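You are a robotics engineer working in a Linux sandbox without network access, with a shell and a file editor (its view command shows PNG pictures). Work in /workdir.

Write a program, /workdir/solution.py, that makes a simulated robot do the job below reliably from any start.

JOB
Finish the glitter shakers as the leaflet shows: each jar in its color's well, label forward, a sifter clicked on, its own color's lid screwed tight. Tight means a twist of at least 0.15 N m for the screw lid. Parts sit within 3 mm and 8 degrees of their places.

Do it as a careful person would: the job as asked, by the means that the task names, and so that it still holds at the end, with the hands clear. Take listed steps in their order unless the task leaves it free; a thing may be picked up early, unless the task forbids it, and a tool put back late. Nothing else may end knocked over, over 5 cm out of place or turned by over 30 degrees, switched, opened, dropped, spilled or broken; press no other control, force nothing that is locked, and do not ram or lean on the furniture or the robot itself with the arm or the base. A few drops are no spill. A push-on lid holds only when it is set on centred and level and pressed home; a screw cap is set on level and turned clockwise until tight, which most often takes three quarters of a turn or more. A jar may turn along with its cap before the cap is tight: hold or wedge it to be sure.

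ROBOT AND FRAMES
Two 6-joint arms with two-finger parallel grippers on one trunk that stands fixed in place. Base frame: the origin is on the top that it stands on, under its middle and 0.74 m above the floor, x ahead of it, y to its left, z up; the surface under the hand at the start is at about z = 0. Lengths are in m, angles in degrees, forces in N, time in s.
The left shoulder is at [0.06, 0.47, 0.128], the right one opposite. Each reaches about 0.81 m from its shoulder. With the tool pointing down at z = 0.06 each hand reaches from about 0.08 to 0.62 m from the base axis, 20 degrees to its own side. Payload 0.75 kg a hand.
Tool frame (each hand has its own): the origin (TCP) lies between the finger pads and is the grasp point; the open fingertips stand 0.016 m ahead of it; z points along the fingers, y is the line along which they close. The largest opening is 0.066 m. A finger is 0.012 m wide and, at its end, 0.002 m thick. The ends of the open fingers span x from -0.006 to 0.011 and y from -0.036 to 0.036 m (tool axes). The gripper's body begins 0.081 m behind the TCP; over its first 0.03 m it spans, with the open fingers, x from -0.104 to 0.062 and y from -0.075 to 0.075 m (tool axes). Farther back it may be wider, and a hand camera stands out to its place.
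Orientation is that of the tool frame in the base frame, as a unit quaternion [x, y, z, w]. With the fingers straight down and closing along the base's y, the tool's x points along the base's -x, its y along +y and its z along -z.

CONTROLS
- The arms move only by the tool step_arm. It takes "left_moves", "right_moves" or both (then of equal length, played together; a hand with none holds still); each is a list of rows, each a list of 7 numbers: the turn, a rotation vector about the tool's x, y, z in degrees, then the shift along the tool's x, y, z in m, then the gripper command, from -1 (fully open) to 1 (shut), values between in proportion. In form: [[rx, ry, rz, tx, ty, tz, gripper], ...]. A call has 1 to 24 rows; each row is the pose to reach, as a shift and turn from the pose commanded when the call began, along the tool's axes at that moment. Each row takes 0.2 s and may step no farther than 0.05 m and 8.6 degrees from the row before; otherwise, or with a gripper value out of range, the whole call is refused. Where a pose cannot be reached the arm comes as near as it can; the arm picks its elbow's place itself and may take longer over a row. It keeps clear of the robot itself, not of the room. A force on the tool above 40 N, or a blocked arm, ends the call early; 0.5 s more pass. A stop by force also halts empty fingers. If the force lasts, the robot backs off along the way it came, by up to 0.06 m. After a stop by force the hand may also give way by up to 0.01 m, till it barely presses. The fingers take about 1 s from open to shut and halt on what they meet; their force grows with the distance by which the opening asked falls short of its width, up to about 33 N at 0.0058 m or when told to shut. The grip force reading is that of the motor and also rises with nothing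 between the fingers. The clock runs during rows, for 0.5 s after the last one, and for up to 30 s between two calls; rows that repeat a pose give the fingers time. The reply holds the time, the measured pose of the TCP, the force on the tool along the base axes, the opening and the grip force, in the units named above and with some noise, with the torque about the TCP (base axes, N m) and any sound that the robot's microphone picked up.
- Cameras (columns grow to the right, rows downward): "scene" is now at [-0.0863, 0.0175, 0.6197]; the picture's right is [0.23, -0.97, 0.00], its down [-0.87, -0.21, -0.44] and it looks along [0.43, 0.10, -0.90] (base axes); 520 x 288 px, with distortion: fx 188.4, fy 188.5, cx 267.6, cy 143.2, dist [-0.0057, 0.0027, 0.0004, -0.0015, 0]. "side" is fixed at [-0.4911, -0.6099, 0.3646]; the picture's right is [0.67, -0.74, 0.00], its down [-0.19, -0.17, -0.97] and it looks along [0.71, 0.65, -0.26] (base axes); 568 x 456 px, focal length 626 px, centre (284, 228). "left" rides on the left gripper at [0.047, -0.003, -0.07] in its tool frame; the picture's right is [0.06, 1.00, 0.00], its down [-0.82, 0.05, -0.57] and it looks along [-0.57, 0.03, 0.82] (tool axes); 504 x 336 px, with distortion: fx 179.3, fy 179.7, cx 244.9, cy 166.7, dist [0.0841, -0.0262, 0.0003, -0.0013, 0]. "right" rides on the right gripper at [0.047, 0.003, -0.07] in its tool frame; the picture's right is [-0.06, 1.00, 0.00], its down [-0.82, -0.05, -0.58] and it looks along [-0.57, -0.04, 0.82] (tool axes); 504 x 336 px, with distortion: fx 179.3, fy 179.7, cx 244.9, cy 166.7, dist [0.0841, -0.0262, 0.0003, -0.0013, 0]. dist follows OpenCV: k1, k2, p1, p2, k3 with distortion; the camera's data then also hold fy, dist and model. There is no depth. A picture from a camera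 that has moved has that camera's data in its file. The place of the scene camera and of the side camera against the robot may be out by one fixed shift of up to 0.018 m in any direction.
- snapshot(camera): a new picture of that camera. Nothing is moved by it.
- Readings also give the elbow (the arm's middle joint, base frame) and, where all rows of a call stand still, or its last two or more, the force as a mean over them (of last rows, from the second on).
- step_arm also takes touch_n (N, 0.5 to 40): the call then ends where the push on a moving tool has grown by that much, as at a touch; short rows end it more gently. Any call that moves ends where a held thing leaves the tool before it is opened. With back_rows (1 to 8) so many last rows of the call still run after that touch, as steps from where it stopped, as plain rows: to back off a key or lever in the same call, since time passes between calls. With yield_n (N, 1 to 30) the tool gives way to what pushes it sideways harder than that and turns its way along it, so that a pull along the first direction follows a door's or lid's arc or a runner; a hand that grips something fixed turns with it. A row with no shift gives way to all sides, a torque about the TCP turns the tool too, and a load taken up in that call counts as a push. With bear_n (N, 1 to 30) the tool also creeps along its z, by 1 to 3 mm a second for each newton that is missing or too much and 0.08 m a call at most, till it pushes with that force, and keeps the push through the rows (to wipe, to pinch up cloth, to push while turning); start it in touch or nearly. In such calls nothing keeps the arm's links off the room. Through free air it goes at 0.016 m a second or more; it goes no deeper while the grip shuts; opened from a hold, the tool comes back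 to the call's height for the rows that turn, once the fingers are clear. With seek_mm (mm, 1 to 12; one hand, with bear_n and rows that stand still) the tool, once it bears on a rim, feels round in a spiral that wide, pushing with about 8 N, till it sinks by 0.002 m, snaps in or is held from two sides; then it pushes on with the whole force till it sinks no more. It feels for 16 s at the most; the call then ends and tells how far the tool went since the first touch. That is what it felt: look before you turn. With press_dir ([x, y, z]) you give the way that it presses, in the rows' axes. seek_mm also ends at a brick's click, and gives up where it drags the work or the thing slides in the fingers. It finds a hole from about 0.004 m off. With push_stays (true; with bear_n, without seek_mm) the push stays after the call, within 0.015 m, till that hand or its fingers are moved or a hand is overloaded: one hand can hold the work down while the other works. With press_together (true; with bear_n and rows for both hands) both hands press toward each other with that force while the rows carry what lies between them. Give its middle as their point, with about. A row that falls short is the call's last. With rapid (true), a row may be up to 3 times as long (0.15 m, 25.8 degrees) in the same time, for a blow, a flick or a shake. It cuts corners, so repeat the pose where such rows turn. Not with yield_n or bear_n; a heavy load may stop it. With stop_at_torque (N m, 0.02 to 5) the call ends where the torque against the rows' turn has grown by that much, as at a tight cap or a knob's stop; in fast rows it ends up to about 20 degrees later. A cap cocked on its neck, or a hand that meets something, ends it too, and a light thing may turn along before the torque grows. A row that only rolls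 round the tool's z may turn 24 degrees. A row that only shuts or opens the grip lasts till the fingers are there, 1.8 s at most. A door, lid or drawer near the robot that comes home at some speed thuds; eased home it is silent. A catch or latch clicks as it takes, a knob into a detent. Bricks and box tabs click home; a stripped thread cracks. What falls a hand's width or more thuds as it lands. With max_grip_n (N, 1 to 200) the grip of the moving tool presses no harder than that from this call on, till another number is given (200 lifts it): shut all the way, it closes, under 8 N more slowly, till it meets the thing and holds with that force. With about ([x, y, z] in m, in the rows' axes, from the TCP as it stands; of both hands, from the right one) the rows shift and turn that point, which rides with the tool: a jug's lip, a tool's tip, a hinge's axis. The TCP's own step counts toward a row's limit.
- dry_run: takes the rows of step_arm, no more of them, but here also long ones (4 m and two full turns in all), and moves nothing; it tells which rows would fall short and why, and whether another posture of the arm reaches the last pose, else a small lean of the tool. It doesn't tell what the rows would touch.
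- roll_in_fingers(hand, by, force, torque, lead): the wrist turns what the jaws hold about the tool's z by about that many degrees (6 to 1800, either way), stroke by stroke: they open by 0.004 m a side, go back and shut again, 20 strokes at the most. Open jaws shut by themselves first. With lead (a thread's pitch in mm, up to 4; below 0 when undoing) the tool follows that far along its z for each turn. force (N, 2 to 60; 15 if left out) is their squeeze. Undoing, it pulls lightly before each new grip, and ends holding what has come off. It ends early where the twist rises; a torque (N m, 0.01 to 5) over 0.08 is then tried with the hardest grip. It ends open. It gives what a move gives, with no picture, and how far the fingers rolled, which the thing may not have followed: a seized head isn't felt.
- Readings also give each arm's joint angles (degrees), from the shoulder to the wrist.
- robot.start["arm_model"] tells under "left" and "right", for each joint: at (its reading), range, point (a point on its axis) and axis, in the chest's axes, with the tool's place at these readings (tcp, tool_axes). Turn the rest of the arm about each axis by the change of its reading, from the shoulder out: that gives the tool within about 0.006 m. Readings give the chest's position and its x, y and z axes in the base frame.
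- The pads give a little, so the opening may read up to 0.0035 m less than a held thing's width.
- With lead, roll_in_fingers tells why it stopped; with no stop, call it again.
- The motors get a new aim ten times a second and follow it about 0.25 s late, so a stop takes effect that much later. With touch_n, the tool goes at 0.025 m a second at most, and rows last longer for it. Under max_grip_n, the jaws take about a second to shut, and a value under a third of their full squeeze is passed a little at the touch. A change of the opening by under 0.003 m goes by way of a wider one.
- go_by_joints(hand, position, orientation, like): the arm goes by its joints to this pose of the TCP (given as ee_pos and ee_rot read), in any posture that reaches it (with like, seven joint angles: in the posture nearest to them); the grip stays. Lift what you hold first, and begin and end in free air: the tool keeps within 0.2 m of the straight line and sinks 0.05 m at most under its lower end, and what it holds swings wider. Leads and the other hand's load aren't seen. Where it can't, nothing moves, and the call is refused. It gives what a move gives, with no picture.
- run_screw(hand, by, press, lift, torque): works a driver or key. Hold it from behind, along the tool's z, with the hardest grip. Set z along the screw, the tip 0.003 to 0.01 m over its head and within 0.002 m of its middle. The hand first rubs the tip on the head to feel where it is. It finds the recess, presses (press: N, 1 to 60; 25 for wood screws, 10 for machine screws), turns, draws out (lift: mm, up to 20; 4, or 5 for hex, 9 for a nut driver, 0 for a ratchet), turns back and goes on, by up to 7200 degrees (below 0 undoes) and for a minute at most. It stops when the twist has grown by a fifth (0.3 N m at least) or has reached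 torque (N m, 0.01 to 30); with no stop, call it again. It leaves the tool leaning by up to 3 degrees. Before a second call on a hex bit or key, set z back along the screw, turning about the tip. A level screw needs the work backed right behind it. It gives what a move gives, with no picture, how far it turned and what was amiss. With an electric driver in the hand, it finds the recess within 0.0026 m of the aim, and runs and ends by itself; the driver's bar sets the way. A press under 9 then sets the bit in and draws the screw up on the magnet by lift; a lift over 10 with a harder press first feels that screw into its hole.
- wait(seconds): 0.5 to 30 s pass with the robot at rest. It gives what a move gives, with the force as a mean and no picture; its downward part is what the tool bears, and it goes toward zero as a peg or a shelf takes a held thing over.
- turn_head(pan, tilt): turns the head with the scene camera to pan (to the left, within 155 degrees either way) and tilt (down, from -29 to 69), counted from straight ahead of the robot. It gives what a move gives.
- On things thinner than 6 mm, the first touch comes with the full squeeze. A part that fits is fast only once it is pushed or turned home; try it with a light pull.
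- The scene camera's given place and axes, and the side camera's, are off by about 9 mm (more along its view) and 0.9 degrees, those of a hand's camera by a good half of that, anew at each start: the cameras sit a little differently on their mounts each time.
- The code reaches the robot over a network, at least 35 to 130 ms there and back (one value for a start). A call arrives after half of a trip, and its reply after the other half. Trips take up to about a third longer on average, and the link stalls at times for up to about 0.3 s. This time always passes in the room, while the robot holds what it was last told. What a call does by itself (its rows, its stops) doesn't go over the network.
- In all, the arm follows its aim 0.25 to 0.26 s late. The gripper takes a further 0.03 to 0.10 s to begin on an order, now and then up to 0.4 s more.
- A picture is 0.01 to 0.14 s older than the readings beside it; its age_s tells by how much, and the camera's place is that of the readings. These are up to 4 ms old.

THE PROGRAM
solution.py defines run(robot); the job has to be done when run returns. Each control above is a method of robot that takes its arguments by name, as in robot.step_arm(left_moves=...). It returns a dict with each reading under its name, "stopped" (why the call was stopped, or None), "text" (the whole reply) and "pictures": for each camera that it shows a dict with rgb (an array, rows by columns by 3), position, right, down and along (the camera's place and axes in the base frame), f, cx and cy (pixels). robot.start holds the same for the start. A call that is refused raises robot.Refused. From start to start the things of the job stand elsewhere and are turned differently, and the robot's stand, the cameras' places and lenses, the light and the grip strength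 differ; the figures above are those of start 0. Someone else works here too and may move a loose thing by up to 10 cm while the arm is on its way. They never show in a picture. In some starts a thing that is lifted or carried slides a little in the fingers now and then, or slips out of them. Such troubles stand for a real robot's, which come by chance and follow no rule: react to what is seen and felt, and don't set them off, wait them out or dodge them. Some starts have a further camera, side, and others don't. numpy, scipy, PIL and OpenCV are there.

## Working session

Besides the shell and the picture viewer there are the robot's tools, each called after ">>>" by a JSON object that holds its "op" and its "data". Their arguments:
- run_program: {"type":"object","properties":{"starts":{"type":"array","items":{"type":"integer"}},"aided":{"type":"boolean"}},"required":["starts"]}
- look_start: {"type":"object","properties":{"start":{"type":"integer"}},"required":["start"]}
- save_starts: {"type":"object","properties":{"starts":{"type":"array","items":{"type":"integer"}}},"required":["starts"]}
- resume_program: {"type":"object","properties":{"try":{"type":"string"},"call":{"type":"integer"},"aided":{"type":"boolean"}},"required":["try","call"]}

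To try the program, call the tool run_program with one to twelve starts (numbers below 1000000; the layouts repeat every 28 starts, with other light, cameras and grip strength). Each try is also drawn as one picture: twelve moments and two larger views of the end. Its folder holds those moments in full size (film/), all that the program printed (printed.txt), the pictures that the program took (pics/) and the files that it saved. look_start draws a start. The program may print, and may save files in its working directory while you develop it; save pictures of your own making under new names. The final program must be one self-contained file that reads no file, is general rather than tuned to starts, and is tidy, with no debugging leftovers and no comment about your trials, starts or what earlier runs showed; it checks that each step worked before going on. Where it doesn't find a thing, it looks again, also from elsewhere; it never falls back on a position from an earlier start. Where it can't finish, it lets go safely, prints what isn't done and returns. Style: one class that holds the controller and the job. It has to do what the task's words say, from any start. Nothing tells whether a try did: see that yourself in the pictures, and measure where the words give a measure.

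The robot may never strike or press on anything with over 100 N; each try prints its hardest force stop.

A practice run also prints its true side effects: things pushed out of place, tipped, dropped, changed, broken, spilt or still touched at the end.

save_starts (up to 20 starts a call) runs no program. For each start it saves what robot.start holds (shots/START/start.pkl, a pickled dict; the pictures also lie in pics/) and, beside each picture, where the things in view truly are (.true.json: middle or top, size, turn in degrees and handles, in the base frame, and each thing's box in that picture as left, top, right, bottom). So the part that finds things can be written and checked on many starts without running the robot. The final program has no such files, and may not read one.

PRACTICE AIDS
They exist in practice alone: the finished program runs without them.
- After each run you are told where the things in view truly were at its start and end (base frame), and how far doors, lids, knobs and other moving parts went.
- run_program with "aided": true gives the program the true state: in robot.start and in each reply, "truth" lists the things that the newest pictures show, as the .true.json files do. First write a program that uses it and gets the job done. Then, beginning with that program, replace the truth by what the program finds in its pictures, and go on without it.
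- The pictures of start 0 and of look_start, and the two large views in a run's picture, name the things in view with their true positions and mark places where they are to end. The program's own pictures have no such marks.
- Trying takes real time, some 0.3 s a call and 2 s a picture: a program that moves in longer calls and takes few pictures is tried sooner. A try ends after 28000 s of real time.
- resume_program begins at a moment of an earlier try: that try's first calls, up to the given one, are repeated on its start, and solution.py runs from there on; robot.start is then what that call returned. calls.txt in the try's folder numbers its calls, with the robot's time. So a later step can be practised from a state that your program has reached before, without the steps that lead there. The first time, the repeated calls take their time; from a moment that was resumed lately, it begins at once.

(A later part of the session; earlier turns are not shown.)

>>> {"op": "run_program", "data": {"starts": [220,221,222,223,234,235,236,237,238,239,296,328], "aided": true}}

```text
start 220: the program ran to its end; ended at 1247 s after 959 calls; force stops 0; side effects: none; picture: runs/024_start220/film.png
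truly, at the start (base frame, m): shaker caddy middle [0.33, 0.1, 0.019], turned -90.0 degrees; glitter jar middle [0.461, 0.228, 0.044], turned -152.0 degrees; glitter jar middle [0.157, 0.18, 0.044], turned -82.0 degrees; glitter jar middle [0.242, 0.166, 0.044], turned 160.0 degrees; glitter jar middle [0.425, 0.323, 0.048], turned 127.0 degrees; sifter middle [0.202, 0.067, 0.005], turned -78.0 degrees; screw lid middle [0.481, -0.131, 0.015], turned -154.0 degrees; sifter middle [0.165, -0.262, 0.005], turned -41.0 degrees; screw lid middle [0.342, -0.241, 0.015], turned -85.0 degrees; sifter middle [0.443, -0.019, 0.005], turned -7.0 degrees; screw lid middle [0.11, -0.01, 0.011], turned 1.0 degrees; sifter middle [0.199, -0.09, 0.005], turned 88.0 degrees; screw lid middle [0.421, 0.09, 0.011], turned 47.0 degrees; lid tray middle [0.365, -0.185, 0.005], turned -90.0 degrees; jar tray middle [0.401, 0.377, 0.005], turned -93.0 degrees; shaker leaflet middle [0.62, 0.1, 0.133], turned -90.0 degrees
truly, at the end (base frame, m): shaker caddy middle [0.33, 0.1, 0.019], turned -90.0 degrees; glitter jar middle [0.33, 0.207, 0.054], turned -91.0 degrees; glitter jar middle [0.33, 0.136, 0.054], turned -94.0 degrees; glitter jar middle [0.33, 0.064, 0.054], turned -94.0 degrees; glitter jar middle [0.33, -0.008, 0.054], turned -94.0 degrees; sifter middle [0.33, 0.207, 0.094], turned -49.0 degrees; screw lid middle [0.33, 0.207, 0.091], turned -63.0 degrees; sifter middle [0.33, -0.008, 0.094], turned 2.0 degrees; screw lid middle [0.33, 0.136, 0.091], turned 150.0 degrees; sifter middle [0.33, 0.136, 0.094], turned -108.0 degrees; screw lid middle [0.33, 0.064, 0.091], turned -180.0 degrees; sifter middle [0.33, 0.064, 0.094], turned 57.0 degrees; screw lid middle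 [0.33, -0.008, 0.091], turned 125.0 degrees; purple sock middle [0.063, -0.74, 0.004], its own corners (two of the hem, then the upper outer ends) [[0.162, -0.633, 0.005], [0.009, -0.702, 0.005], [-0.002, -0.877, 0.006], [0.055, -0.877, 0.007]], the middle of its top edge [0.081, -0.717, 0.001], 100% lying open; purple sock middle [0.283, -0.74, 0.004], its own corners (two of the hem, then the upper outer ends) [[0.382, -0.632, 0.005], [0.229, -0.702, 0.005], [0.218, -0.877, 0.006], [0.275, -0.877, 0.007]], the middle of its top edge [0.301, -0.717, 0.001], 100% lying open
12 home;

start 221: the program ran to its end; ended at 2045 s after 1556 calls; force stops 1, the hardest at 40 N; side effects: none; picture: runs/024_start221/film.png
truly, at the start (base frame, m): shaker caddy middle [0.33, -0.066, 0.019], turned -93.0 degrees; glitter jar middle [0.185, 0.279, 0.044], turned -52.0 degrees; glitter jar middle [0.431, 0.035, 0.044], turned 50.0 degrees; glitter jar middle [0.523, 0.35, 0.044], turned 178.0 degrees; glitter jar middle [0.224, -0.055, 0.044], turned 31.0 degrees; sifter middle [0.352, -0.287, 0.009], turned 72.0 degrees; screw lid middle [0.085, -0.231, 0.011], turned -154.0 degrees; sifter middle [0.463, -0.034, 0.005], turned 7.0 degrees; screw lid middle [0.473, -0.409, 0.015], turned 164.0 degrees; sifter middle [0.151, -0.165, 0.005], turned -10.0 degrees; screw lid middle [0.272, -0.5, 0.011], turned -71.0 degrees; sifter middle [0.125, -0.361, 0.005], turned -60.0 degrees; screw lid middle [0.468, -0.204, 0.011], turned 61.0 degrees; lid tray middle [0.365, -0.335, 0.005], turned -90.0 degrees; shaker leaflet middle [0.623, -0.091, 0.133], turned -90.0 degrees; jar tray middle [0.363, 0.225, 0.005], turned -89.0 degrees
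truly, at the end (base frame, m): shaker caddy middle [0.328, -0.065, 0.019], turned -92.0 degrees; glitter jar middle [0.13, 0.076, 0.052], turned 165.0 degrees; glitter jar middle [0.329, -0.03, 0.054], turned -94.0 degrees; glitter jar middle [0.328, -0.101, 0.054], turned -94.0 degrees; glitter jar middle [0.326, -0.173, 0.054], turned -92.0 degrees; sifter middle [0.328, -0.101, 0.094], turned 102.0 degrees; screw lid middle [0.13, 0.076, 0.011], turned -89.0 degrees; sifter middle [0.329, -0.03, 0.094], turned 161.0 degrees; screw lid middle [0.329, -0.03, 0.091], turned 103.0 degrees; sifter middle [0.326, -0.173, 0.094], turned -37.0 degrees; screw lid middle [0.328, -0.101, 0.091], turned -177.0 degrees; sifter middle [0.13, 0.076, 0.012], turned 101.0 degrees; screw lid middle [0.326, -0.173, 0.091], turned -150.0 degrees; purple sock middle [0.063, -0.89, 0.004], its own corners (two of the hem, then the upper outer ends) [[0.162, -0.783, 0.005], [0.008, -0.852, 0.005], [-0.002, -1.027, 0.006], [0.055, -1.027, 0.007]], the middle of its top edge [0.081, -0.867, 0.001], 100% lying open; purple sock middle [0.283, -0.89, 0.004], its own corners (two of the hem, then the upper outer ends) [[0.382, -0.783, 0.005], [0.228, -0.852, 0.005], [0.218, -1.027, 0.006], [0.275, -1.027, 0.007]], the middle of its top edge [0.301, -0.867, 0.001], 100% lying open; teal t-shirt middle [0.443, -0.571, 0.032], its own corners (two of the hem, then the upper outer ends) [[0.364, -0.575, 0.001], [0.436, -0.567, 0.001], [0.492, -0.669, 0.001], [0.388, -0.494, 0.001]], the middle of its top edge [0.527, -0.593, 0.005], 20% lying open
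11 home; #568 the sifter slipped out of the fingers; #958 the pink lid didn't go onto its jar; #976 the left arm was stopped: stopped (left hand): the force on the tool passed its limit at 40 N (the readings are from after the stop); the commanded pose is now the measured one; #997 something is in the way of the lid; #1036 the lid isn't where it was; #1129 the lid isn't where it was

start 222: the program ran to its end; ended at 1519 s after 1128 calls; force stops 0; side effects: none; picture: runs/024_start222/film.png
truly, at the start (base frame, m): shaker caddy middle [0.331, -0.033, 0.019], turned -88.0 degrees; glitter jar middle [0.465, 0.007, 0.044], turned 38.0 degrees; glitter jar middle [0.432, 0.092, 0.044], turned -54.0 degrees; glitter jar middle [0.45, 0.229, 0.048], turned -3.0 degrees; glitter jar middle [0.096, -0.012, 0.044], turned 9.0 degrees; sifter middle [0.212, 0.043, 0.005], turned -105.0 degrees; screw lid middle [0.336, -0.282, 0.015], turned -56.0 degrees; sifter middle [0.208, -0.519, 0.005], turned 120.0 degrees; screw lid middle [0.059, -0.31, 0.011], turned 174.0 degrees; sifter middle [0.429, -0.155, 0.005], turned 147.0 degrees; screw lid middle [0.312, -0.371, 0.015], turned 111.0 degrees; sifter middle [0.257, -0.288, 0.009], turned 134.0 degrees; screw lid middle [0.089, -0.203, 0.011], turned 125.0 degrees; lid tray middle [0.365, -0.335, 0.005], turned -90.0 degrees; jar tray middle [0.377, 0.256, 0.005], turned -96.0 degrees; shaker leaflet middle [0.62, -0.05, 0.133], turned -90.0 degrees
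truly, at the end (base frame, m): shaker caddy middle [0.332, -0.032, 0.019], turned -88.0 degrees; glitter jar middle [0.329, 0.075, 0.054], turned -90.0 degrees; glitter jar middle [0.331, 0.003, 0.054], turned -89.0 degrees; glitter jar middle [0.333, -0.068, 0.054], turned -90.0 degrees; glitter jar middle [0.336, -0.141, 0.054], turned -91.0 degrees; sifter middle [0.329, 0.075, 0.094], turned -98.0 degrees; screw lid middle [0.329, 0.075, 0.091], turned -179.0 degrees; sifter middle [0.331, 0.003, 0.094], turned -38.0 degrees; screw lid middle [0.331, 0.003, 0.091], turned 31.0 degrees; sifter middle [0.336, -0.141, 0.094], turned 156.0 degrees; screw lid middle [0.333, -0.068, 0.091], turned -30.0 degrees; sifter middle [0.333, -0.068, 0.094], turned 162.0 degrees; screw lid middle [0.336, -0.141, 0.091], turned -98.0 degrees; purple sock middle [0.063, -0.89, 0.004], its own corners (two of the hem, then the upper outer ends) [[0.162, -0.783, 0.005], [0.009, -0.852, 0.005], [-0.002, -1.027, 0.006], [0.055, -1.027, 0.007]], the middle of its top edge [0.081, -0.867, 0.001], 100% lying open; purple sock middle [0.283, -0.89, 0.004], its own corners (two of the hem, then the upper outer ends) [[0.382, -0.782, 0.005], [0.229, -0.852, 0.005], [0.218, -1.027, 0.006], [0.275, -1.027, 0.007]], the middle of its top edge [0.301, -0.867, 0.001], 100% lying open; teal t-shirt middle [0.443, -0.57, 0.032], its own corners (two of the hem, then the upper outer ends) [[0.364, -0.575, 0.001], [0.436, -0.566, 0.001], [0.493, -0.669, 0.001], [0.388, -0.494, 0.001]], the middle of its top edge [0.527, -0.593, 0.005], 20% lying open
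12 home; #710 the lid isn't where it was

start 223: the program ran to its end; ended at 1658 s after 1296 calls; force stops 0; side effects: none; picture: runs/024_start223/film.png
truly, at the start (base frame, m): shaker caddy middle [0.318, 0.052, 0.019], turned -89.0 degrees; glitter jar middle [0.11, 0.327, 0.044], turned 46.0 degrees; glitter jar middle [0.201, 0.106, 0.044], turned -121.0 degrees; glitter jar middle [0.325, 0.28, 0.048], turned 34.0 degrees; glitter jar middle [0.479, -0.01, 0.044], turned -80.0 degrees; sifter middle [0.078, -0.241, 0.005], turned 173.0 degrees; screw lid middle [0.345, -0.201, 0.015], turned -88.0 degrees; sifter middle [0.125, -0.043, 0.005], turned 137.0 degrees; screw lid middle [0.457, -0.079, 0.011], turned 110.0 degrees; sifter middle [0.326, -0.312, 0.009], turned -113.0 degrees; screw lid middle [0.259, -0.187, 0.015], turned 31.0 degrees; sifter middle [0.105, -0.163, 0.005], turned -21.0 degrees; screw lid middle [0.654, -0.225, 0.011], turned -4.0 degrees; lid tray middle [0.365, -0.235, 0.005], turned -90.0 degrees; shaker leaflet middle [0.626, 0.036, 0.133], turned -90.0 degrees; teal t-shirt middle [0.443, -0.47, 0.032], its own corners (two of the hem, then the upper outer ends) [[0.364, -0.475, 0.001], [0.436, -0.466, 0.001], [0.493, -0.569, 0.001], [0.388, -0.394, 0.001]], the middle of its top edge [0.527, -0.493, 0.005], 20% lying open
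truly, at the end (base frame, m): shaker caddy middle [0.318, 0.052, 0.019], turned -89.0 degrees; glitter jar middle [0.317, 0.16, 0.054], turned -92.0 degrees; glitter jar middle [0.318, 0.088, 0.054], turned -93.0 degrees; glitter jar middle [0.319, 0.015, 0.054], turned -93.0 degrees; glitter jar middle [0.32, -0.057, 0.054], turned -92.0 degrees; sifter middle [0.319, 0.015, 0.094], turned -131.0 degrees; screw lid middle [0.317, 0.16, 0.091], turned 148.0 degrees; sifter middle [0.32, -0.057, 0.094], turned 107.0 degrees; screw lid middle [0.318, 0.088, 0.091], turned -2.0 degrees; sifter middle [0.317, 0.16, 0.094], turned -100.0 degrees; screw lid middle [0.319, 0.015, 0.091], turned -31.0 degrees; sifter middle [0.318, 0.088, 0.094], turned -9.0 degrees; screw lid middle [0.32, -0.057, 0.091], turned -8.0 degrees; purple sock middle [0.063, -0.79, 0.004], its own corners (two of the hem, then the upper outer ends) [[0.162, -0.683, 0.005], [0.009, -0.752, 0.005], [-0.002, -0.927, 0.006], [0.055, -0.927, 0.007]], the middle of its top edge [0.081, -0.767, 0.001], 100% lying open; purple sock middle [0.283, -0.79, 0.004], its own corners (two of the hem, then the upper outer ends) [[0.382, -0.682, 0.005], [0.229, -0.752, 0.005], [0.218, -0.927, 0.006], [0.275, -0.927, 0.007]], the middle of its top edge [0.301, -0.767, 0.001], 100% lying open
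12 home; #238 the green jar didn't go into its well

start 234: the program ran to its end; ended at 1469 s after 1124 calls; force stops 0; side effects: none; picture: runs/024_start234/film.png
truly, at the start (base frame, m): shaker caddy middle [0.233, 0.102, 0.019], turned -5.0 degrees; glitter jar middle [0.299, 0.251, 0.048], turned -155.0 degrees; glitter jar middle [0.313, 0.517, 0.044], turned -20.0 degrees; glitter jar middle [0.175, 0.324, 0.044], turned 164.0 degrees; glitter jar middle [0.446, 0.37, 0.044], turned -62.0 degrees; sifter middle [0.251, -0.295, 0.009], turned -40.0 degrees; screw lid middle [0.381, -0.081, 0.011], turned 134.0 degrees; sifter middle [0.576, -0.274, 0.005], turned 23.0 degrees; screw lid middle [0.268, -0.058, 0.011], turned 61.0 degrees; sifter middle [0.181, -0.04, 0.005], turned 122.0 degrees; screw lid middle [0.138, -0.13, 0.011], turned 25.0 degrees; sifter middle [0.515, -0.219, 0.005], turned -94.0 degrees; screw lid middle [0.409, -0.302, 0.015], turned -163.0 degrees; lid tray middle [0.315, -0.235, 0.005], turned -90.0 degrees; shaker leaflet middle [0.57, 0.05, 0.133], turned -90.0 degrees; jar tray middle [0.32, 0.313, 0.005], turned -86.0 degrees
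truly, at the end (base frame, m): shaker caddy middle [0.233, 0.101, 0.019], turned -5.0 degrees; glitter jar middle [0.125, 0.11, 0.054], turned -9.0 degrees; glitter jar middle [0.197, 0.104, 0.054], turned -8.0 degrees; glitter jar middle [0.269, 0.098, 0.054], turned -8.0 degrees; glitter jar middle [0.34, 0.092, 0.054], turned -8.0 degrees; sifter middle [0.269, 0.098, 0.094], turned -14.0 degrees; screw lid middle [0.125, 0.11, 0.091], turned 3.0 degrees; sifter middle [0.125, 0.11, 0.094], turned -2.0 degrees; screw lid middle [0.197, 0.104, 0.091], turned -128.0 degrees; sifter middle [0.197, 0.104, 0.094], turned 121.0 degrees; screw lid middle [0.269, 0.098, 0.091], turned 163.0 degrees; sifter middle [0.34, 0.092, 0.094], turned 40.0 degrees; screw lid middle [0.34, 0.092, 0.091], turned -6.0 degrees; purple sock middle [0.233, -0.79, 0.004], its own corners (two of the hem, then the upper outer ends) [[0.332, -0.682, 0.005], [0.179, -0.752, 0.005], [0.168, -0.927, 0.006], [0.225, -0.927, 0.007]], the middle of its top edge [0.251, -0.767, 0.001], 100% lying open; purple sock middle [0.013, -0.79, 0.004], its own corners (two of the hem, then the upper outer ends) [[0.112, -0.683, 0.005], [-0.041, -0.752, 0.005], [-0.052, -0.927, 0.006], [0.005, -0.927, 0.007]], the middle of its top edge [0.031, -0.767, 0.001], 100% lying open; teal t-shirt middle [0.393, -0.47, 0.032], its own corners (two of the hem, then the upper outer ends) [[0.314, -0.475, 0.001], [0.386, -0.466, 0.001], [0.443, -0.569, 0.001], [0.338, -0.394, 0.001]], the middle of its top edge [0.477, -0.493, 0.005], 20% lying open
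12 home;

start 235: the program ran to its end; ended at 1371 s after 1066 calls; force stops 0; side effects: none; picture: runs/024_start235/film.png
truly, at the start (base frame, m): shaker caddy middle [0.33, 0.05, 0.019], turned -90.0 degrees; glitter jar middle [0.416, 0.099, 0.044], turned 126.0 degrees; glitter jar middle [0.463, 0.171, 0.044], turned -156.0 degrees; glitter jar middle [0.139, 0.037, 0.044], turned -74.0 degrees; glitter jar middle [0.372, 0.303, 0.048], turned -57.0 degrees; sifter middle [0.217, 0.01, 0.005], turned 171.0 degrees; screw lid middle [0.47, -0.01, 0.011], turned -177.0 degrees; sifter middle [0.271, -0.263, 0.009], turned -104.0 degrees; screw lid middle [0.614, -0.219, 0.011], turned -80.0 degrees; sifter middle [0.481, 0.108, 0.005], turned -98.0 degrees; screw lid middle [0.116, -0.294, 0.011], turned 55.0 degrees; sifter middle [0.438, -0.111, 0.005], turned 109.0 degrees; screw lid middle [0.064, -0.118, 0.011], turned 10.0 degrees; jar tray middle [0.377, 0.336, 0.005], turned -83.0 degrees; lid tray middle [0.365, -0.235, 0.005], turned -90.0 degrees; shaker leaflet middle [0.62, 0.05, 0.133], turned -90.0 degrees
truly, at the end (base frame, m): shaker caddy middle [0.33, 0.05, 0.019], turned -90.0 degrees; glitter jar middle [0.331, 0.158, 0.054], turned -94.0 degrees; glitter jar middle [0.33, 0.086, 0.054], turned -94.0 degrees; glitter jar middle [0.33, 0.014, 0.054], turned -93.0 degrees; glitter jar middle [0.331, -0.058, 0.054], turned -92.0 degrees; sifter middle [0.33, 0.086, 0.094], turned -172.0 degrees; screw lid middle [0.331, 0.158, 0.091], turned 50.0 degrees; sifter middle [0.331, -0.058, 0.094], turned -90.0 degrees; screw lid middle [0.33, 0.086, 0.091], turned -69.0 degrees; sifter middle [0.331,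 0.158, 0.094], turned -95.0 degrees; screw lid middle [0.33, 0.014, 0.091], turned 74.0 degrees; sifter middle [0.33, 0.014, 0.094], turned -60.0 degrees; screw lid middle [0.331, -0.058, 0.091], turned 168.0 degrees; purple sock middle [0.063, -0.79, 0.004], its own corners (two of the hem, then the upper outer ends) [[0.162, -0.683, 0.005], [0.008, -0.752, 0.005], [-0.002, -0.927, 0.006], [0.055, -0.927, 0.007]], the middle of its top edge [0.081, -0.767, 0.001], 100% lying open; purple sock middle [0.283, -0.79, 0.004], its own corners (two of the hem, then the upper outer ends) [[0.382, -0.683, 0.005], [0.228, -0.752, 0.005], [0.218, -0.927, 0.006], [0.275, -0.927, 0.007]], the middle of its top edge [0.301, -0.767, 0.001], 100% lying open
12 home;

start 236: the program ran to its end; ended at 1457 s after 1087 calls; force stops 0; side effects: none; picture: runs/024_start236/film.png
truly, at the start (base frame, m): shaker caddy middle [0.346, 0.1, 0.019], turned 104.0 degrees; glitter jar middle [0.255, 0.353, 0.048], turned -41.0 degrees; glitter jar middle [0.104, 0.094, 0.044], turned -124.0 degrees; glitter jar middle [0.291, 0.45, 0.048], turned -164.0 degrees; glitter jar middle [0.509, 0.372, 0.044], turned 30.0 degrees; sifter middle [0.091, -0.28, 0.005], turned 106.0 degrees; screw lid middle [0.22, -0.22, 0.015], turned 178.0 degrees; sifter middle [0.354, -0.172, 0.009], turned -152.0 degrees; screw lid middle [0.196, -0.124, 0.015], turned -47.0 degrees; sifter middle [0.112, -0.006, 0.005], turned -100.0 degrees; screw lid middle [0.081, -0.21, 0.011], turned 152.0 degrees; sifter middle [0.194, -0.013, 0.005], turned 39.0 degrees; screw lid middle [0.561, -0.189, 0.011], turned -53.0 degrees; lid tray middle [0.315, -0.185, 0.005], turned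 -90.0 degrees; shaker leaflet middle [0.57, 0.1, 0.133], turned -90.0 degrees; jar tray middle [0.31, 0.385, 0.005], turned -90.0 degrees
truly, at the end (base frame, m): shaker caddy middle [0.346, 0.1, 0.019], turned 104.0 degrees; glitter jar middle [0.372, -0.005, 0.054], turned 104.0 degrees; glitter jar middle [0.354, 0.065, 0.054], turned 100.0 degrees; glitter jar middle [0.337, 0.135, 0.054], turned 100.0 degrees; glitter jar middle [0.32, 0.204, 0.054], turned 102.0 degrees; sifter middle [0.354, 0.065, 0.094], turned 117.0 degrees; screw lid middle [0.372, -0.005, 0.091], turned -107.0 degrees; sifter middle [0.372, -0.005, 0.094], turned 59.0 degrees; screw lid middle [0.354, 0.065, 0.091], turned 53.0 degrees; sifter middle [0.32, 0.204, 0.094], turned -88.0 degrees; screw lid middle [0.337, 0.135, 0.091], turned -18.0 degrees; sifter middle [0.337, 0.135, 0.094], turned 39.0 degrees; screw lid middle [0.32, 0.204, 0.091], turned -71.0 degrees; purple sock middle [0.233, -0.74, 0.004], its own corners (two of the hem, then the upper outer ends) [[0.332, -0.633, 0.005], [0.178, -0.702, 0.005], [0.168, -0.877, 0.006], [0.225, -0.877, 0.007]], the middle of its top edge [0.251, -0.717, 0.001], 100% lying open; purple sock middle [0.013, -0.74, 0.004], its own corners (two of the hem, then the upper outer ends) [[0.112, -0.633, 0.005], [-0.042, -0.702, 0.005], [-0.052, -0.877, 0.006], [0.005, -0.877, 0.007]], the middle of its top edge [0.031, -0.717, 0.001], 100% lying open
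12 home; #411 the fingers didn't get a good hold of the sifter

start 237: the program ran to its end; ended at 1474 s after 1101 calls; force stops 0; side effects: none; picture: runs/024_start237/film.png
truly, at the start (base frame, m): shaker caddy middle [0.193, 0.127, 0.019], turned -3.0 degrees; glitter jar middle [0.407, 0.362, 0.044], turned -1.0 degrees; glitter jar middle [0.147, 0.231, 0.044], turned 25.0 degrees; glitter jar middle [0.164, -0.027, 0.044], turned 141.0 degrees; glitter jar middle [0.302, 0.343, 0.048], turned -157.0 degrees; sifter middle [0.583, -0.217, 0.005], turned 83.0 degrees; screw lid middle [0.178, -0.385, 0.011], turned -124.0 degrees; sifter middle [0.307, -0.189, 0.009], turned -3.0 degrees; screw lid middle [0.314, 0.018, 0.011], turned -176.0 degrees; sifter middle [0.241, 0.021, 0.005], turned -88.0 degrees; screw lid middle [-0.017, -0.226, 0.011], turned -59.0 degrees; sifter middle [0.035, -0.32, 0.005], turned 21.0 degrees; screw lid middle [0.159, -0.184, 0.015], turned -159.0 degrees; shaker leaflet middle [0.52, 0.05, 0.133], turned -90.0 degrees; lid tray middle [0.265, -0.235, 0.005], turned -90.0 degrees; teal t-shirt middle [0.343, -0.471, 0.032], its own corners (two of the hem, then the upper outer ends) [[0.264, -0.475, 0.001], [0.336, -0.467, 0.001], [0.393, -0.569, 0.001], [0.288, -0.394, 0.001]], the middle of its top edge [0.427, -0.493, 0.005], 20% lying open
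truly, at the end (base frame, m): shaker caddy middle [0.193, 0.126, 0.019], turned -3.0 degrees; glitter jar middle [0.085, 0.132, 0.054], turned -5.0 degrees; glitter jar middle [0.158, 0.128, 0.054], turned -6.0 degrees; glitter jar middle [0.229, 0.124, 0.054], turned -7.0 degrees; glitter jar middle [0.301, 0.121, 0.054], turned -7.0 degrees; sifter middle [0.085, 0.132, 0.094], turned 108.0 degrees; screw lid middle [0.085, 0.132, 0.091], turned 16.0 degrees; sifter middle [0.229, 0.124, 0.094], turned 7.0 degrees; screw lid middle [0.158, 0.128, 0.091], turned -15.0 degrees; sifter middle [0.158, 0.128, 0.094], turned -105.0 degrees; screw lid middle [0.229, 0.124, 0.091], turned 84.0 degrees; sifter middle [0.301, 0.121, 0.094], turned -55.0 degrees; screw lid middle [0.301, 0.121, 0.091], turned 71.0 degrees; purple sock middle [0.183, -0.79, 0.004], its own corners (two of the hem, then the upper outer ends) [[0.282, -0.682, 0.005], [0.129, -0.752, 0.005], [0.118, -0.927, 0.006], [0.175, -0.927, 0.007]], the middle of its top edge [0.201, -0.767, 0.001], 100% lying open; purple sock middle [-0.037, -0.79, 0.004], its own corners (two of the hem, then the upper outer ends) [[0.062, -0.683, 0.005], [-0.091, -0.752, 0.005], [-0.102, -0.927, 0.006], [-0.045, -0.927, 0.007]], the middle of its top edge [-0.019, -0.767, 0.001], 100% lying open; teal t-shirt middle [0.343, -0.471, 0.032], its own corners (two of the hem, then the upper outer ends) [[0.264, -0.475, 0.001], [0.336, -0.467, 0.001], [0.393, -0.569, 0.001], [0.288, -0.394, 0.001]], the middle of its top edge [0.427, -0.493, 0.005], 20% lying open
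12 home; #151 the jar slipped out of the fingers

start 238: the program ran to its end; ended at 1229 s after 907 calls; force stops 0; side effects: none; picture: runs/024_start238/film.png
truly, at the start (base frame, m): shaker caddy middle [0.272, 0.014, 0.019], turned -91.0 degrees; glitter jar middle [0.502, 0.256, 0.044], turned -135.0 degrees; glitter jar middle [0.146, 0.249, 0.044], turned -97.0 degrees; glitter jar middle [0.258, 0.468, 0.044], turned -22.0 degrees; glitter jar middle [0.179, 0.097, 0.044], turned 13.0 degrees; sifter middle [0.026, -0.166, 0.005], turned -124.0 degrees; screw lid middle [0.306, -0.311, 0.015], turned 175.0 degrees; sifter middle [0.395, -0.077, 0.005], turned -9.0 degrees; screw lid middle [0.209, -0.42, 0.011], turned -95.0 degrees; sifter middle [0.143, -0.021, 0.005], turned -51.0 degrees; screw lid middle [0.416, -0.262, 0.015], turned -155.0 degrees; sifter middle [0.384, 0.109, 0.005], turned 5.0 degrees; screw lid middle [0.01, -0.327, 0.011], turned 72.0 degrees; lid tray middle [0.315, -0.285, 0.005], turned -90.0 degrees; shaker leaflet middle [0.57, 0.0, 0.133], turned -90.0 degrees; jar tray middle [0.31, 0.285, 0.005], turned -90.0 degrees
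truly, at the end (base frame, m): shaker caddy middle [0.272, 0.014, 0.019], turned -91.0 degrees; glitter jar middle [0.274, 0.122, 0.054], turned -94.0 degrees; glitter jar middle [0.273, 0.05, 0.054], turned -95.0 degrees; glitter jar middle [0.271, -0.022, 0.054], turned -95.0 degrees; glitter jar middle [0.27, -0.093, 0.054], turned -93.0 degrees; sifter middle [0.27, -0.093, 0.094], turned -156.0 degrees; screw lid middle [0.274, 0.122, 0.091], turned 67.0 degrees; sifter middle [0.273, 0.05, 0.094], turned 98.0 degrees; screw lid middle [0.273, 0.05, 0.091], turned -10.0 degrees; sifter middle [0.271, -0.022, 0.094], turned -57.0 degrees; screw lid middle [0.271, -0.022, 0.091], turned 66.0 degrees; sifter middle [0.274, 0.122, 0.094], turned -15.0 degrees; screw lid middle [0.27, -0.093, 0.091], turned -9.0 degrees; purple sock middle [0.233, -0.84, 0.004], its own corners (two of the hem, then the upper outer ends) [[0.332, -0.733, 0.005], [0.178, -0.802, 0.005], [0.168, -0.977, 0.006], [0.225, -0.977, 0.007]], the middle of its top edge [0.251, -0.817, 0.001], 100% lying open; purple sock middle [0.013, -0.84, 0.004], its own corners (two of the hem, then the upper outer ends) [[0.112, -0.733, 0.005], [-0.042, -0.802, 0.005], [-0.052, -0.977, 0.006], [0.005, -0.977, 0.007]], the middle of its top edge [0.031, -0.817, 0.001], 100% lying open; teal t-shirt middle [0.393, -0.521, 0.032], its own corners (two of the hem, then the upper outer ends) [[0.314, -0.525, 0.001], [0.386, -0.517, 0.001], [0.442, -0.619, 0.001], [0.338, -0.444, 0.001]], the middle of its top edge [0.477, -0.543, 0.005], 20% lying open
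12 home; #364 the sifter isn't where it was

start 239: the program ran to its end; ended at 1368 s after 1030 calls; force stops 0; side effects: none; picture: runs/024_start239/film.png
truly, at the start (base frame, m): shaker caddy middle [0.336, 0.004, 0.019], turned -92.0 degrees; glitter jar middle [0.214, 0.457, 0.044], turned 4.0 degrees; glitter jar middle [0.442, 0.053, 0.044], turned -141.0 degrees; glitter jar middle [0.119, 0.09, 0.044], turned 117.0 degrees; glitter jar middle [0.313, 0.307, 0.048], turned -37.0 degrees; sifter middle [0.21, -0.13, 0.005], turned 141.0 degrees; screw lid middle [0.161, 0.014, 0.011], turned 10.0 degrees; sifter middle [0.387, -0.245, 0.009], turned 82.0 degrees; screw lid middle [0.274, -0.223, 0.015], turned 98.0 degrees; sifter middle [0.44, -0.056, 0.005], turned 56.0 degrees; screw lid middle [0.172, -0.263, 0.011], turned 149.0 degrees; sifter middle [0.439, -0.135, 0.005], turned 115.0 degrees; screw lid middle [0.226, -0.412, 0.011], turned 113.0 degrees; lid tray middle [0.365, -0.285, 0.005], turned -90.0 degrees; jar tray middle [0.36, 0.285, 0.005], turned -90.0 degrees; shaker leaflet middle [0.62, 0.0, 0.133], turned -90.0 degrees
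truly, at the end (base frame, m): shaker caddy middle [0.337, 0.003, 0.019], turned -92.0 degrees; glitter jar middle [0.341, 0.111, 0.054], turned -96.0 degrees; glitter jar middle [0.338, 0.039, 0.054], turned -95.0 degrees; glitter jar middle [0.335, -0.032, 0.054], turned -96.0 degrees; glitter jar middle [0.333, -0.105, 0.054], turned -96.0 degrees; sifter middle [0.333, -0.105, 0.094], turned 125.0 degrees; screw lid middle [0.341, 0.111, 0.091], turned -155.0 degrees; sifter middle [0.335, -0.032, 0.094], turned 108.0 degrees; screw lid middle [0.338, 0.039, 0.091], turned -52.0 degrees; sifter middle [0.341, 0.111, 0.094], turned 142.0 degrees; screw lid middle [0.335, -0.032, 0.091], turned -35.0 degrees; sifter middle [0.338, 0.039, 0.094], turned -162.0 degrees; screw lid middle [0.333, -0.105, 0.091], turned -71.0 degrees; purple sock middle [0.063, -0.84, 0.004], its own corners (two of the hem, then the upper outer ends) [[0.162, -0.733, 0.005], [0.008, -0.802, 0.005], [-0.002, -0.977, 0.006], [0.055, -0.977, 0.007]], the middle of its top edge [0.081, -0.817, 0.001], 100% lying open; purple sock middle [0.283, -0.84, 0.004], its own corners (two of the hem, then the upper outer ends) [[0.382, -0.733, 0.005], [0.228, -0.802, 0.005], [0.218, -0.977, 0.006], [0.275, -0.977, 0.007]], the middle of its top edge [0.301, -0.817, 0.001], 100% lying open; teal t-shirt middle [0.443, -0.521, 0.032], its own corners (two of the hem, then the upper outer ends) [[0.364, -0.525, 0.001], [0.436, -0.517, 0.001], [0.492, -0.619, 0.001], [0.388, -0.444, 0.001]], the middle of its top edge [0.527, -0.543, 0.005], 20% lying open
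12 home;

start 296: the program ran to its end; ended at 1362 s after 1012 calls; force stops 0; side effects: none; picture: runs/024_start296/film.png
truly, at the start (base frame, m): shaker caddy middle [0.28, 0.1, 0.019], turned -90.0 degrees; glitter jar middle [0.356, 0.504, 0.044], turned 13.0 degrees; glitter jar middle [0.394, 0.432, 0.048], turned -16.0 degrees; glitter jar middle [0.182, 0.192, 0.044], turned -39.0 degrees; glitter jar middle [0.101, 0.149, 0.044], turned 146.0 degrees; sifter middle [0.08, -0.298, 0.005], turned 99.0 degrees; screw lid middle [0.213, -0.137, 0.015], turned -120.0 degrees; sifter middle [0.004, -0.079, 0.005], turned 97.0 degrees; screw lid middle [0.389, -0.03, 0.011], turned -58.0 degrees; sifter middle [0.307, -0.128, 0.009], turned -147.0 degrees; screw lid middle [0.155, -0.054, 0.011], turned -100.0 degrees; sifter middle [0.162, -0.341, 0.005], turned -90.0 degrees; screw lid middle [0.485, -0.152, 0.011], turned 4.0 degrees; lid tray middle [0.315, -0.185, 0.005], turned -90.0 degrees; shaker leaflet middle [0.57, 0.1, 0.133], turned -90.0 degrees; jar tray middle [0.336, 0.377, 0.005], turned -97.0 degrees
truly, at the end (base frame, m): shaker caddy middle [0.28, 0.1, 0.019], turned -90.0 degrees; glitter jar middle [0.28, 0.208, 0.054], turned -92.0 degrees; glitter jar middle [0.28, 0.136, 0.054], turned -93.0 degrees; glitter jar middle [0.28, 0.064, 0.054], turned -93.0 degrees; glitter jar middle [0.28, -0.008, 0.054], turned -93.0 degrees; sifter middle [0.28, 0.064, 0.094], turned 120.0 degrees; screw lid middle [0.28, 0.208, 0.091], turned 132.0 degrees; sifter middle [0.28, 0.136, 0.094], turned -27.0 degrees; screw lid middle [0.28, 0.136, 0.091], turned 162.0 degrees; sifter middle [0.28, -0.008, 0.094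], turned -136.0 degrees; screw lid middle [0.28, 0.064, 0.091], turned 89.0 degrees; sifter middle [0.28, 0.208, 0.094], turned -9.0 degrees; screw lid middle [0.28, -0.008, 0.091], turned 52.0 degrees; purple sock middle [0.233, -0.74, 0.004], its own corners (two of the hem, then the upper outer ends) [[0.332, -0.633, 0.005], [0.178, -0.702, 0.005], [0.168, -0.877, 0.006], [0.225, -0.877, 0.007]], the middle of its top edge [0.251, -0.717, 0.001], 100% lying open; purple sock middle [0.013, -0.74, 0.004], its own corners (two of the hem, then the upper outer ends) [[0.112, -0.633, 0.005], [-0.042, -0.702, 0.005], [-0.052, -0.877, 0.006], [0.005, -0.877, 0.007]], the middle of its top edge [0.031, -0.717, 0.001], 100% lying open
12 home;

start 328: the program ran to its end; ended at 1849 s after 1338 calls; force stops 0; side effects: none; picture: runs/024_start328/film.png
truly, at the start (base frame, m): shaker caddy middle [0.191, 0.147, 0.019], turned -178.0 degrees; glitter jar middle [0.308, 0.394, 0.048], turned 162.0 degrees; glitter jar middle [0.413, 0.171, 0.044], turned 70.0 degrees; glitter jar middle [0.42, 0.299, 0.048], turned 88.0 degrees; glitter jar middle [0.406, 0.016, 0.044], turned 83.0 degrees; sifter middle [0.468, 0.026, 0.005], turned -72.0 degrees; screw lid middle [0.222, -0.107, 0.011], turned -145.0 degrees; sifter middle [0.465, -0.076, 0.005], turned 18.0 degrees; screw lid middle [0.557, -0.237, 0.011], turned 110.0 degrees; sifter middle [0.163, 0.049, 0.005], turned -68.0 degrees; screw lid middle [0.276, -0.211, 0.015], turned 5.0 degrees; sifter middle [0.222, -0.192, 0.01], turned 0.0 degrees; screw lid middle [0.292, -0.049, 0.011], turned 95.0 degrees; lid tray middle [0.365, -0.235, 0.005], turned -90.0 degrees; jar tray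 middle [0.36, 0.36, 0.005], turned -97.0 degrees; shaker leaflet middle [0.627, 0.055, 0.133], turned -90.0 degrees
truly, at the end (base frame, m): shaker caddy middle [0.191, 0.145, 0.019], turned -178.0 degrees; glitter jar middle [0.299, 0.149, 0.054], turned -180.0 degrees; glitter jar middle [0.227, 0.147, 0.054], turned 179.0 degrees; glitter jar middle [0.155, 0.144, 0.054], turned -179.0 degrees; glitter jar middle [0.083, 0.142, 0.054], turned 178.0 degrees; sifter middle [0.227, 0.147, 0.094], turned -83.0 degrees; screw lid middle [0.299, 0.149, 0.091], turned 47.0 degrees; sifter middle [0.083, 0.142, 0.094], turned 20.0 degrees; screw lid middle [0.227, 0.147, 0.091], turned 11.0 degrees; sifter middle [0.155, 0.144, 0.094], turned -64.0 degrees; screw lid middle [0.155, 0.144, 0.091], turned -151.0 degrees; sifter middle [0.299, 0.149, 0.094], turned 101.0 degrees; screw lid middle [0.083, 0.142, 0.091], turned -116.0 degrees; purple sock middle [0.063, -0.79, 0.004], its own corners (two of the hem, then the upper outer ends) [[0.162, -0.683, 0.005], [0.008, -0.752, 0.005], [-0.002, -0.927, 0.006], [0.055, -0.927, 0.007]], the middle of its top edge [0.081, -0.767, 0.001], 100% lying open; purple sock middle [0.283, -0.79, 0.004], its own corners (two of the hem, then the upper outer ends) [[0.382, -0.683, 0.005], [0.228, -0.752, 0.005], [0.218, -0.927, 0.006], [0.275, -0.927, 0.007]], the middle of its top edge [0.301, -0.767, 0.001], 100% lying open
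12 home; #378 a sifter sticks on a tray's rim; #688 the right arm was stopped: stopped (right hand): the held thing left the tool; the commanded pose is now the measured one; #696 the left hand finds no clear way; #705 the left hand finds no clear way; #767 the sifter had to be worked off a tray's rim
```

```bash
cd /workdir; awk -F'[# ]' '$2>=925 && $2<=1240' runs/024_start221/out.txt | cut -c1-190 | head -90
```

```text
#928 1188s   shut True 40.7 gf 33
#929 1189s DELIVER 0
#932 1193s   load  [ 0.66 -0.01 -2.66]
#932 1193s   locate sif True 0.90 [ 1.23  1.27 -0.03] z 89.0
#952 1213s   TRUE lid left off [-0.  0.] gap 0 tilt 0  load [ 0.66 -0.01 -2.66]
#953 1213s   lower [-3.] off [-0.52 -0.42 -1.79] Fz 0.9 
#954 1214s   lower [-6.] off [-0.43  0.06 -4.59] Fz 1.4 
#958 1218s   lower [-11. -17.] off [-0.47 -0.04 -8.91] Fz 11.4 
#958 1218s TROUBLE the pink lid didn't go onto its jar
#972 1239s   locate cad True 0.94 [-1.89  2.47 -0.01] z 0.0
#972 1239s   locate tra True 0.99 [-0.03 -0.12 -0.02] z -0.0
#972 1239s   stock 4 
#972 1239s DELIVER 0
#972 1239s STAND lidpi [120. -15.   0.]
#975 1246s   load UNSEEN [0. 0. 0.]
#976 1248s TROUBLE the left arm was stopped: stopped (left hand): the force on the tool passed its limit at 40 N (the readings are from after the stop); the commanded pose is now the measure
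#991 1270s   locate cad True 0.90 [ 0.41 -1.53  0.01] z 0.0
#991 1270s   locate tra True 0.97 [ 0.35 -0.29  0.  ] z 0.0
#991 1270s   locate tra True 0.99 [ 0.33 -0.4   0.  ] z -0.0
#991 1270s   stock 4 
#991 1270s DELIVER 0
#991 1270s STAND lidpi [120. -15.   0.]
#995 1277s   load  [-0.79 -1.6   3.82]
#997 1279s   lower [26. 18. 10.  4. -2.] off [-10.98  -9.75  62.61] Fz 31.8 
#997 1279s TROUBLE something is in the way of the lid
#1012 1302s   locate cad True 0.97 [ 0.94  1.21 -0.03] z 0.0
#1012 1302s   locate tra True 0.98 [-0.52  0.5  -0.  ] z -0.0
#1012 1302s   locate tra True 0.99 [ 0.37 -0.04  0.02] z 0.0
#1012 1302s   stock 4 
#1012 1302s DELIVER 0
#1012 1302s STAND lidpi [120.  75.   0.]
#1015 1308s   load  [ 0.05 -1.45 -1.75]
#1027 1319s   lower [26. 18. 10.  4. -2.] off [-1.5   0.27  2.64] Fz 15.9 
#1030 1322s TAKE lidpi left for 0 gap 61 h 5.0 pitch 0 [120.  75.   0.]
#1036 1327s   locate lidpi False 0.47 [0. 0. 0.] z 0.0
#1036 1327s TROUBLE the lid isn't where it was
#1055 1354s   locate cad True 0.84 [-1.67 -0.27 -0.  ] z 0.0
#1055 1354s   locate tra True 0.98 [ 0.24 -0.03  0.01] z 0.0
#1055 1354s   forget lidpi
#1055 1354s   stock 4 lidpi@1(130,53)
#1055 1354s TAKE lidpi@1 left for 0 gap 61 h 5.0 pitch 75 [129.83  52.88  21.39]
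#1061 1364s   locate lidpi@1 True 0.62 [-0.49 -0.3   0.17] z 21.6
#1066 1369s   lower [14.  1.] off [-0.99 -0.63  1.5 ] Fz 1.0 
#1082 1386s   shut True 40.7 gf 32
#1083 1386s DELIVER 0
#1083 1386s STAND lidpi@1 [134.87  94.5   21.5 ]
#1087 1390s   load  [0.3  0.08 0.06]
#1093 1395s   lower [26. 18. 10.  4. -2.] off [-1.28  1.25 -0.03] Fz 8.3 
#1096 1398s TAKE lidpi@1 left for 0 gap 61 h 5.0 pitch 55 [134.87  94.5   21.5 ]
#1102 1408s   locate lidpi@1 True 0.80 [ 1.61 -0.15  0.04] z 21.5
#1107 1414s   lower [14.  1.] off [ 2.3  -0.43  1.1 ] Fz 0.7 
#1111 1418s   shut True 40.7 gf 33
#1112 1419s DELIVER 0
#1112 1419s STAND lidpi [135.  90.   0.]
#1116 1431s   load  [ 0.25  0.1  -0.09]
#1122 1436s   lower [26. 18. 10.  4. -2.] off [-0.86  0.78  2.87] Fz 8.2 
#1125 1439s TAKE lidpi left for 0 gap 61 h 5.0 pitch 0 [135.  90.   0.]
#1129 1447s   locate lidpi False 0.40 [0. 0. 0.] z 0.0
#1129 1447s TROUBLE the lid isn't where it was
#1146 1471s   locate cad True 0.84 [0.37 0.3  0.02] z 0.0
#1146 1471s   locate tra True 0.98 [0.92 0.41 0.  ] z -0.0
#1146 1471s   locate tra True 1.00 [-0.07  0.2  -0.01] z 0.0
#1146 1471s   forget lidpi
#1146 1471s   stock 4 
```

```bash
cd /workdir && awk -F'[# ]' '$2>=355 && $2<=830' runs/024_start328/out.txt | grep -v "lower\|TRUE\|load\|shut\|DELIVER" | cut -c1-200 | head -60; awk -F'[# ]' '$2>=205 && $2<=260' runs/024_start223/out.txt | cut -c1-160;  awk -F'[# ]' '$2>=385 && $2<=440' runs/024_start236/out.txt | cut -c1-160
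```

```text
#361 475s   locate sif True 0.96 [-0.2   0.31  0.28] z 4.4
#361 475s   locate tra False None [0. 0. 0.] z 0.0
#361 475s   locate lidgr True 0.99 [0.14 0.2  0.01] z 3.7
#378 492s TROUBLE a sifter sticks on a tray's rim
#397 518s   locate cad True 0.90 [ 0.37 -0.12 -0.05] z -0.0
#397 518s   locate tra True 0.99 [ 0.06  0.38 -0.03] z 0.0
#397 518s   stock 4 lidgr(277,-211) lidwh(558,-237) sif(222,-192) sif(466,-75) lidpi(222,-106) sif(468,27) lidpu(292,-48)
#397 518s TAKE sif right for 0 gap 54 h 2.5 pitch 0 [465.79 -75.49  -0.2 ]
#402 526s   locate sif True 0.98 [-1.03 -0.46  0.24] z 0.0
#422 548s STAND sif [195.   0.   0.]
#434 561s TAKE sif left for 3 gap 54 h 2.5 pitch 0 [195.   0.   0.]
#443 584s   locate sif True 0.82 [ 0.26  0.46 -0.39] z -0.4
#472 614s   locate jarpu True 0.70 [-0.93 -2.6   0.5 ] z 10.5
#497 639s TAKE sif left for 0 gap 54 h 2.5 pitch 10 [468.33  26.6   -0.7 ]
#504 650s   locate sif True 0.89 [-0.37  0.61  0.68] z -0.0
#528 675s STAND sif [420. 150.   0.]
#551 700s TAKE sif left for 1 gap 54 h 2.5 pitch 0 [420. 150.   0.]
#556 704s   locate sif True 0.91 [-0.59  0.67  0.18] z 0.2
#585 735s   locate jarwh True 0.76 [1.1  0.34 0.07] z 10.1
#612 762s TAKE sif right for 0 gap 54 h 2.5 pitch 0 [ 221.77 -192.18    4.08]
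#621 786s   locate sif True 0.95 [-0.19  0.04  0.38] z 4.5
#621 786s   locate tra False None [0. 0. 0.] z 0.0
#621 786s   locate lidgr True 0.99 [ 0.03  0.23 -0.07] z 3.5
#688 903s TROUBLE the right arm was stopped: stopped (right hand): the held thing left the tool; the commanded pose is now the measured one
#696 914s TROUBLE the left hand finds no clear way
REFUSED 698 go_by_joints it found no way there; nothing moved
#705 924s TROUBLE the left hand finds no clear way
REFUSED 707 go_by_joints it found no way there; nothing moved
#714 933s   stock 0 lidgr(277,-211) lidwh(558,-237) sif(222,-192) lidpi(222,-106) lidpu(292,-48)
#714 933s TAKE sif right for 0 gap 54 h 2.5 pitch 12 [ 221.56 -192.19    4.5 ]
#721 952s   locate sif True 0.72 [12.24 -4.47 -0.62] z 3.9
#721 952s   locate tra False None [0. 0. 0.] z 0.0
#721 952s   locate lidgr False 0.26 [0. 0. 0.] z 3.5
#721 952s TAKE sif right for 0 gap 54 h 7.0 pitch 12 [ 233.8  -196.66    3.88]
#726 962s   locate sif True 0.93 [-0.74 -0.84  1.66] z 5.5
#726 962s   locate tra False 0.36 [0. 0. 0.] z 0.0
#726 962s   locate lidgr False 0.31 [0. 0. 0.] z 3.4
#767 1021s   forget sif
#767 1021s TROUBLE the sifter had to be worked off a tray's rim
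#788 1056s   locate cad True 0.90 [-0.7  -1.7   0.02] z 0.0
#788 1056s   locate tra False 0.16 [0. 0. 0.] z 0.0
#788 1056s   locate tra False 0.46 [0. 0. 0.] z 0.0
#788 1056s   locate tra True 0.96 [-0.16 -1.54  0.07] z -0.0
#788 1056s   forget lidgr
#788 1056s   stock 2 lidwh(558,-237) lidpi(222,-106) lidpu(292,-48) lidgr(286,-231) sif(210,-211)
#788 1056s TAKE sif right for 0 gap 54 h 2.5 pitch 0 [ 209.78 -211.11   -0.33]
#793 1064s   locate sif True 0.92 [-0.03  0.14 -0.06] z -0.4
#793 1064s   locate tra True 0.92 [ 0.22 -0.08  0.02] z 0.0
#809 1082s STAND sif [195.   0.   0.]
#822 1097s TAKE sif left for 0 gap 54 h 2.5 pitch 0 [195.   0.   0.]
#830 1118s   locate sif True 0.79 [ 0.01  0.75 -0.11] z -0.1
#209 277s   shut True 40.3 gf 24
#210 278s DELIVER 2
#215 286s   load  [-0.5  -0.01  0.76]
#215 286s   locate cad True 0.96 [-0.22 -0.07  0.03] z 0.1
#232 303s   TRUE jar left off [-0.02  0.37] gap -1 tilt 1 yaw 0 load [-0.5  -0.01  0.76]
#233 304s   lower [-3.] off [ 0.13  0.25 -3.7 ] Fz 0.7 
#234 305s   lower [-6.] off [-0.07  0.24 -5.1 ] Fz 0.8 
#238 309s   lower [-13. -21. -30.] off [ -1.14   0.82 -22.27] Fz 14.3 
#238 309s TROUBLE the green jar didn't go into its well
#253 332s   locate cad True 0.92 [ 0.15  0.43 -0.11] z -0.1
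#253 332s   locate tra True 0.84 [-0.58  1.8  -0.17] z -0.0
#253 332s   locate tra True 0.99 [-0.15  0.26  0.1 ] z 0.0
#253 332s   stock 4 jarpi(107,324) jarpu(480,-7) lidpi(348,-199) sif(330,-311) lidgr(261,-186) lidwh(459,-76) sif(126,-44) sif(81,-243) sif(108,-165) lidpu(658,
#253 332s DELIVER 2
#253 332s STAND jargr [180. 240.   0.]
#257 338s   load  [0.31 0.14 5.67]
#397 494s   lower [12.25  1.  ] off [0.47 0.31 1.4 ] Fz 1.7 
#410 506s   shut False 0.0 gf 24
#411 508s TROUBLE the fingers didn't get a good hold of the sifter
#433 549s   locate cad True 0.94 [ 0.72 -0.11  0.03] z 0.1
#433 549s   locate tra True 0.92 [ 0.16 -0.04  0.22] z -0.0
#433 549s   forget sif
#433 549s   stock 4 sif(354,-171) lidwh(195,-123) lidpi(220,-220) sif(91,-280) lidpu(561,-187) lidgr(81,-210) sif(275,-23)
#433 549s TAKE sif right for 0 gap 54 h 2.5 pitch 0 [ 354.03 -170.97    3.95]
#439 559s   locate sif True 0.99 [-0.57  0.64  0.24] z 4.2
```

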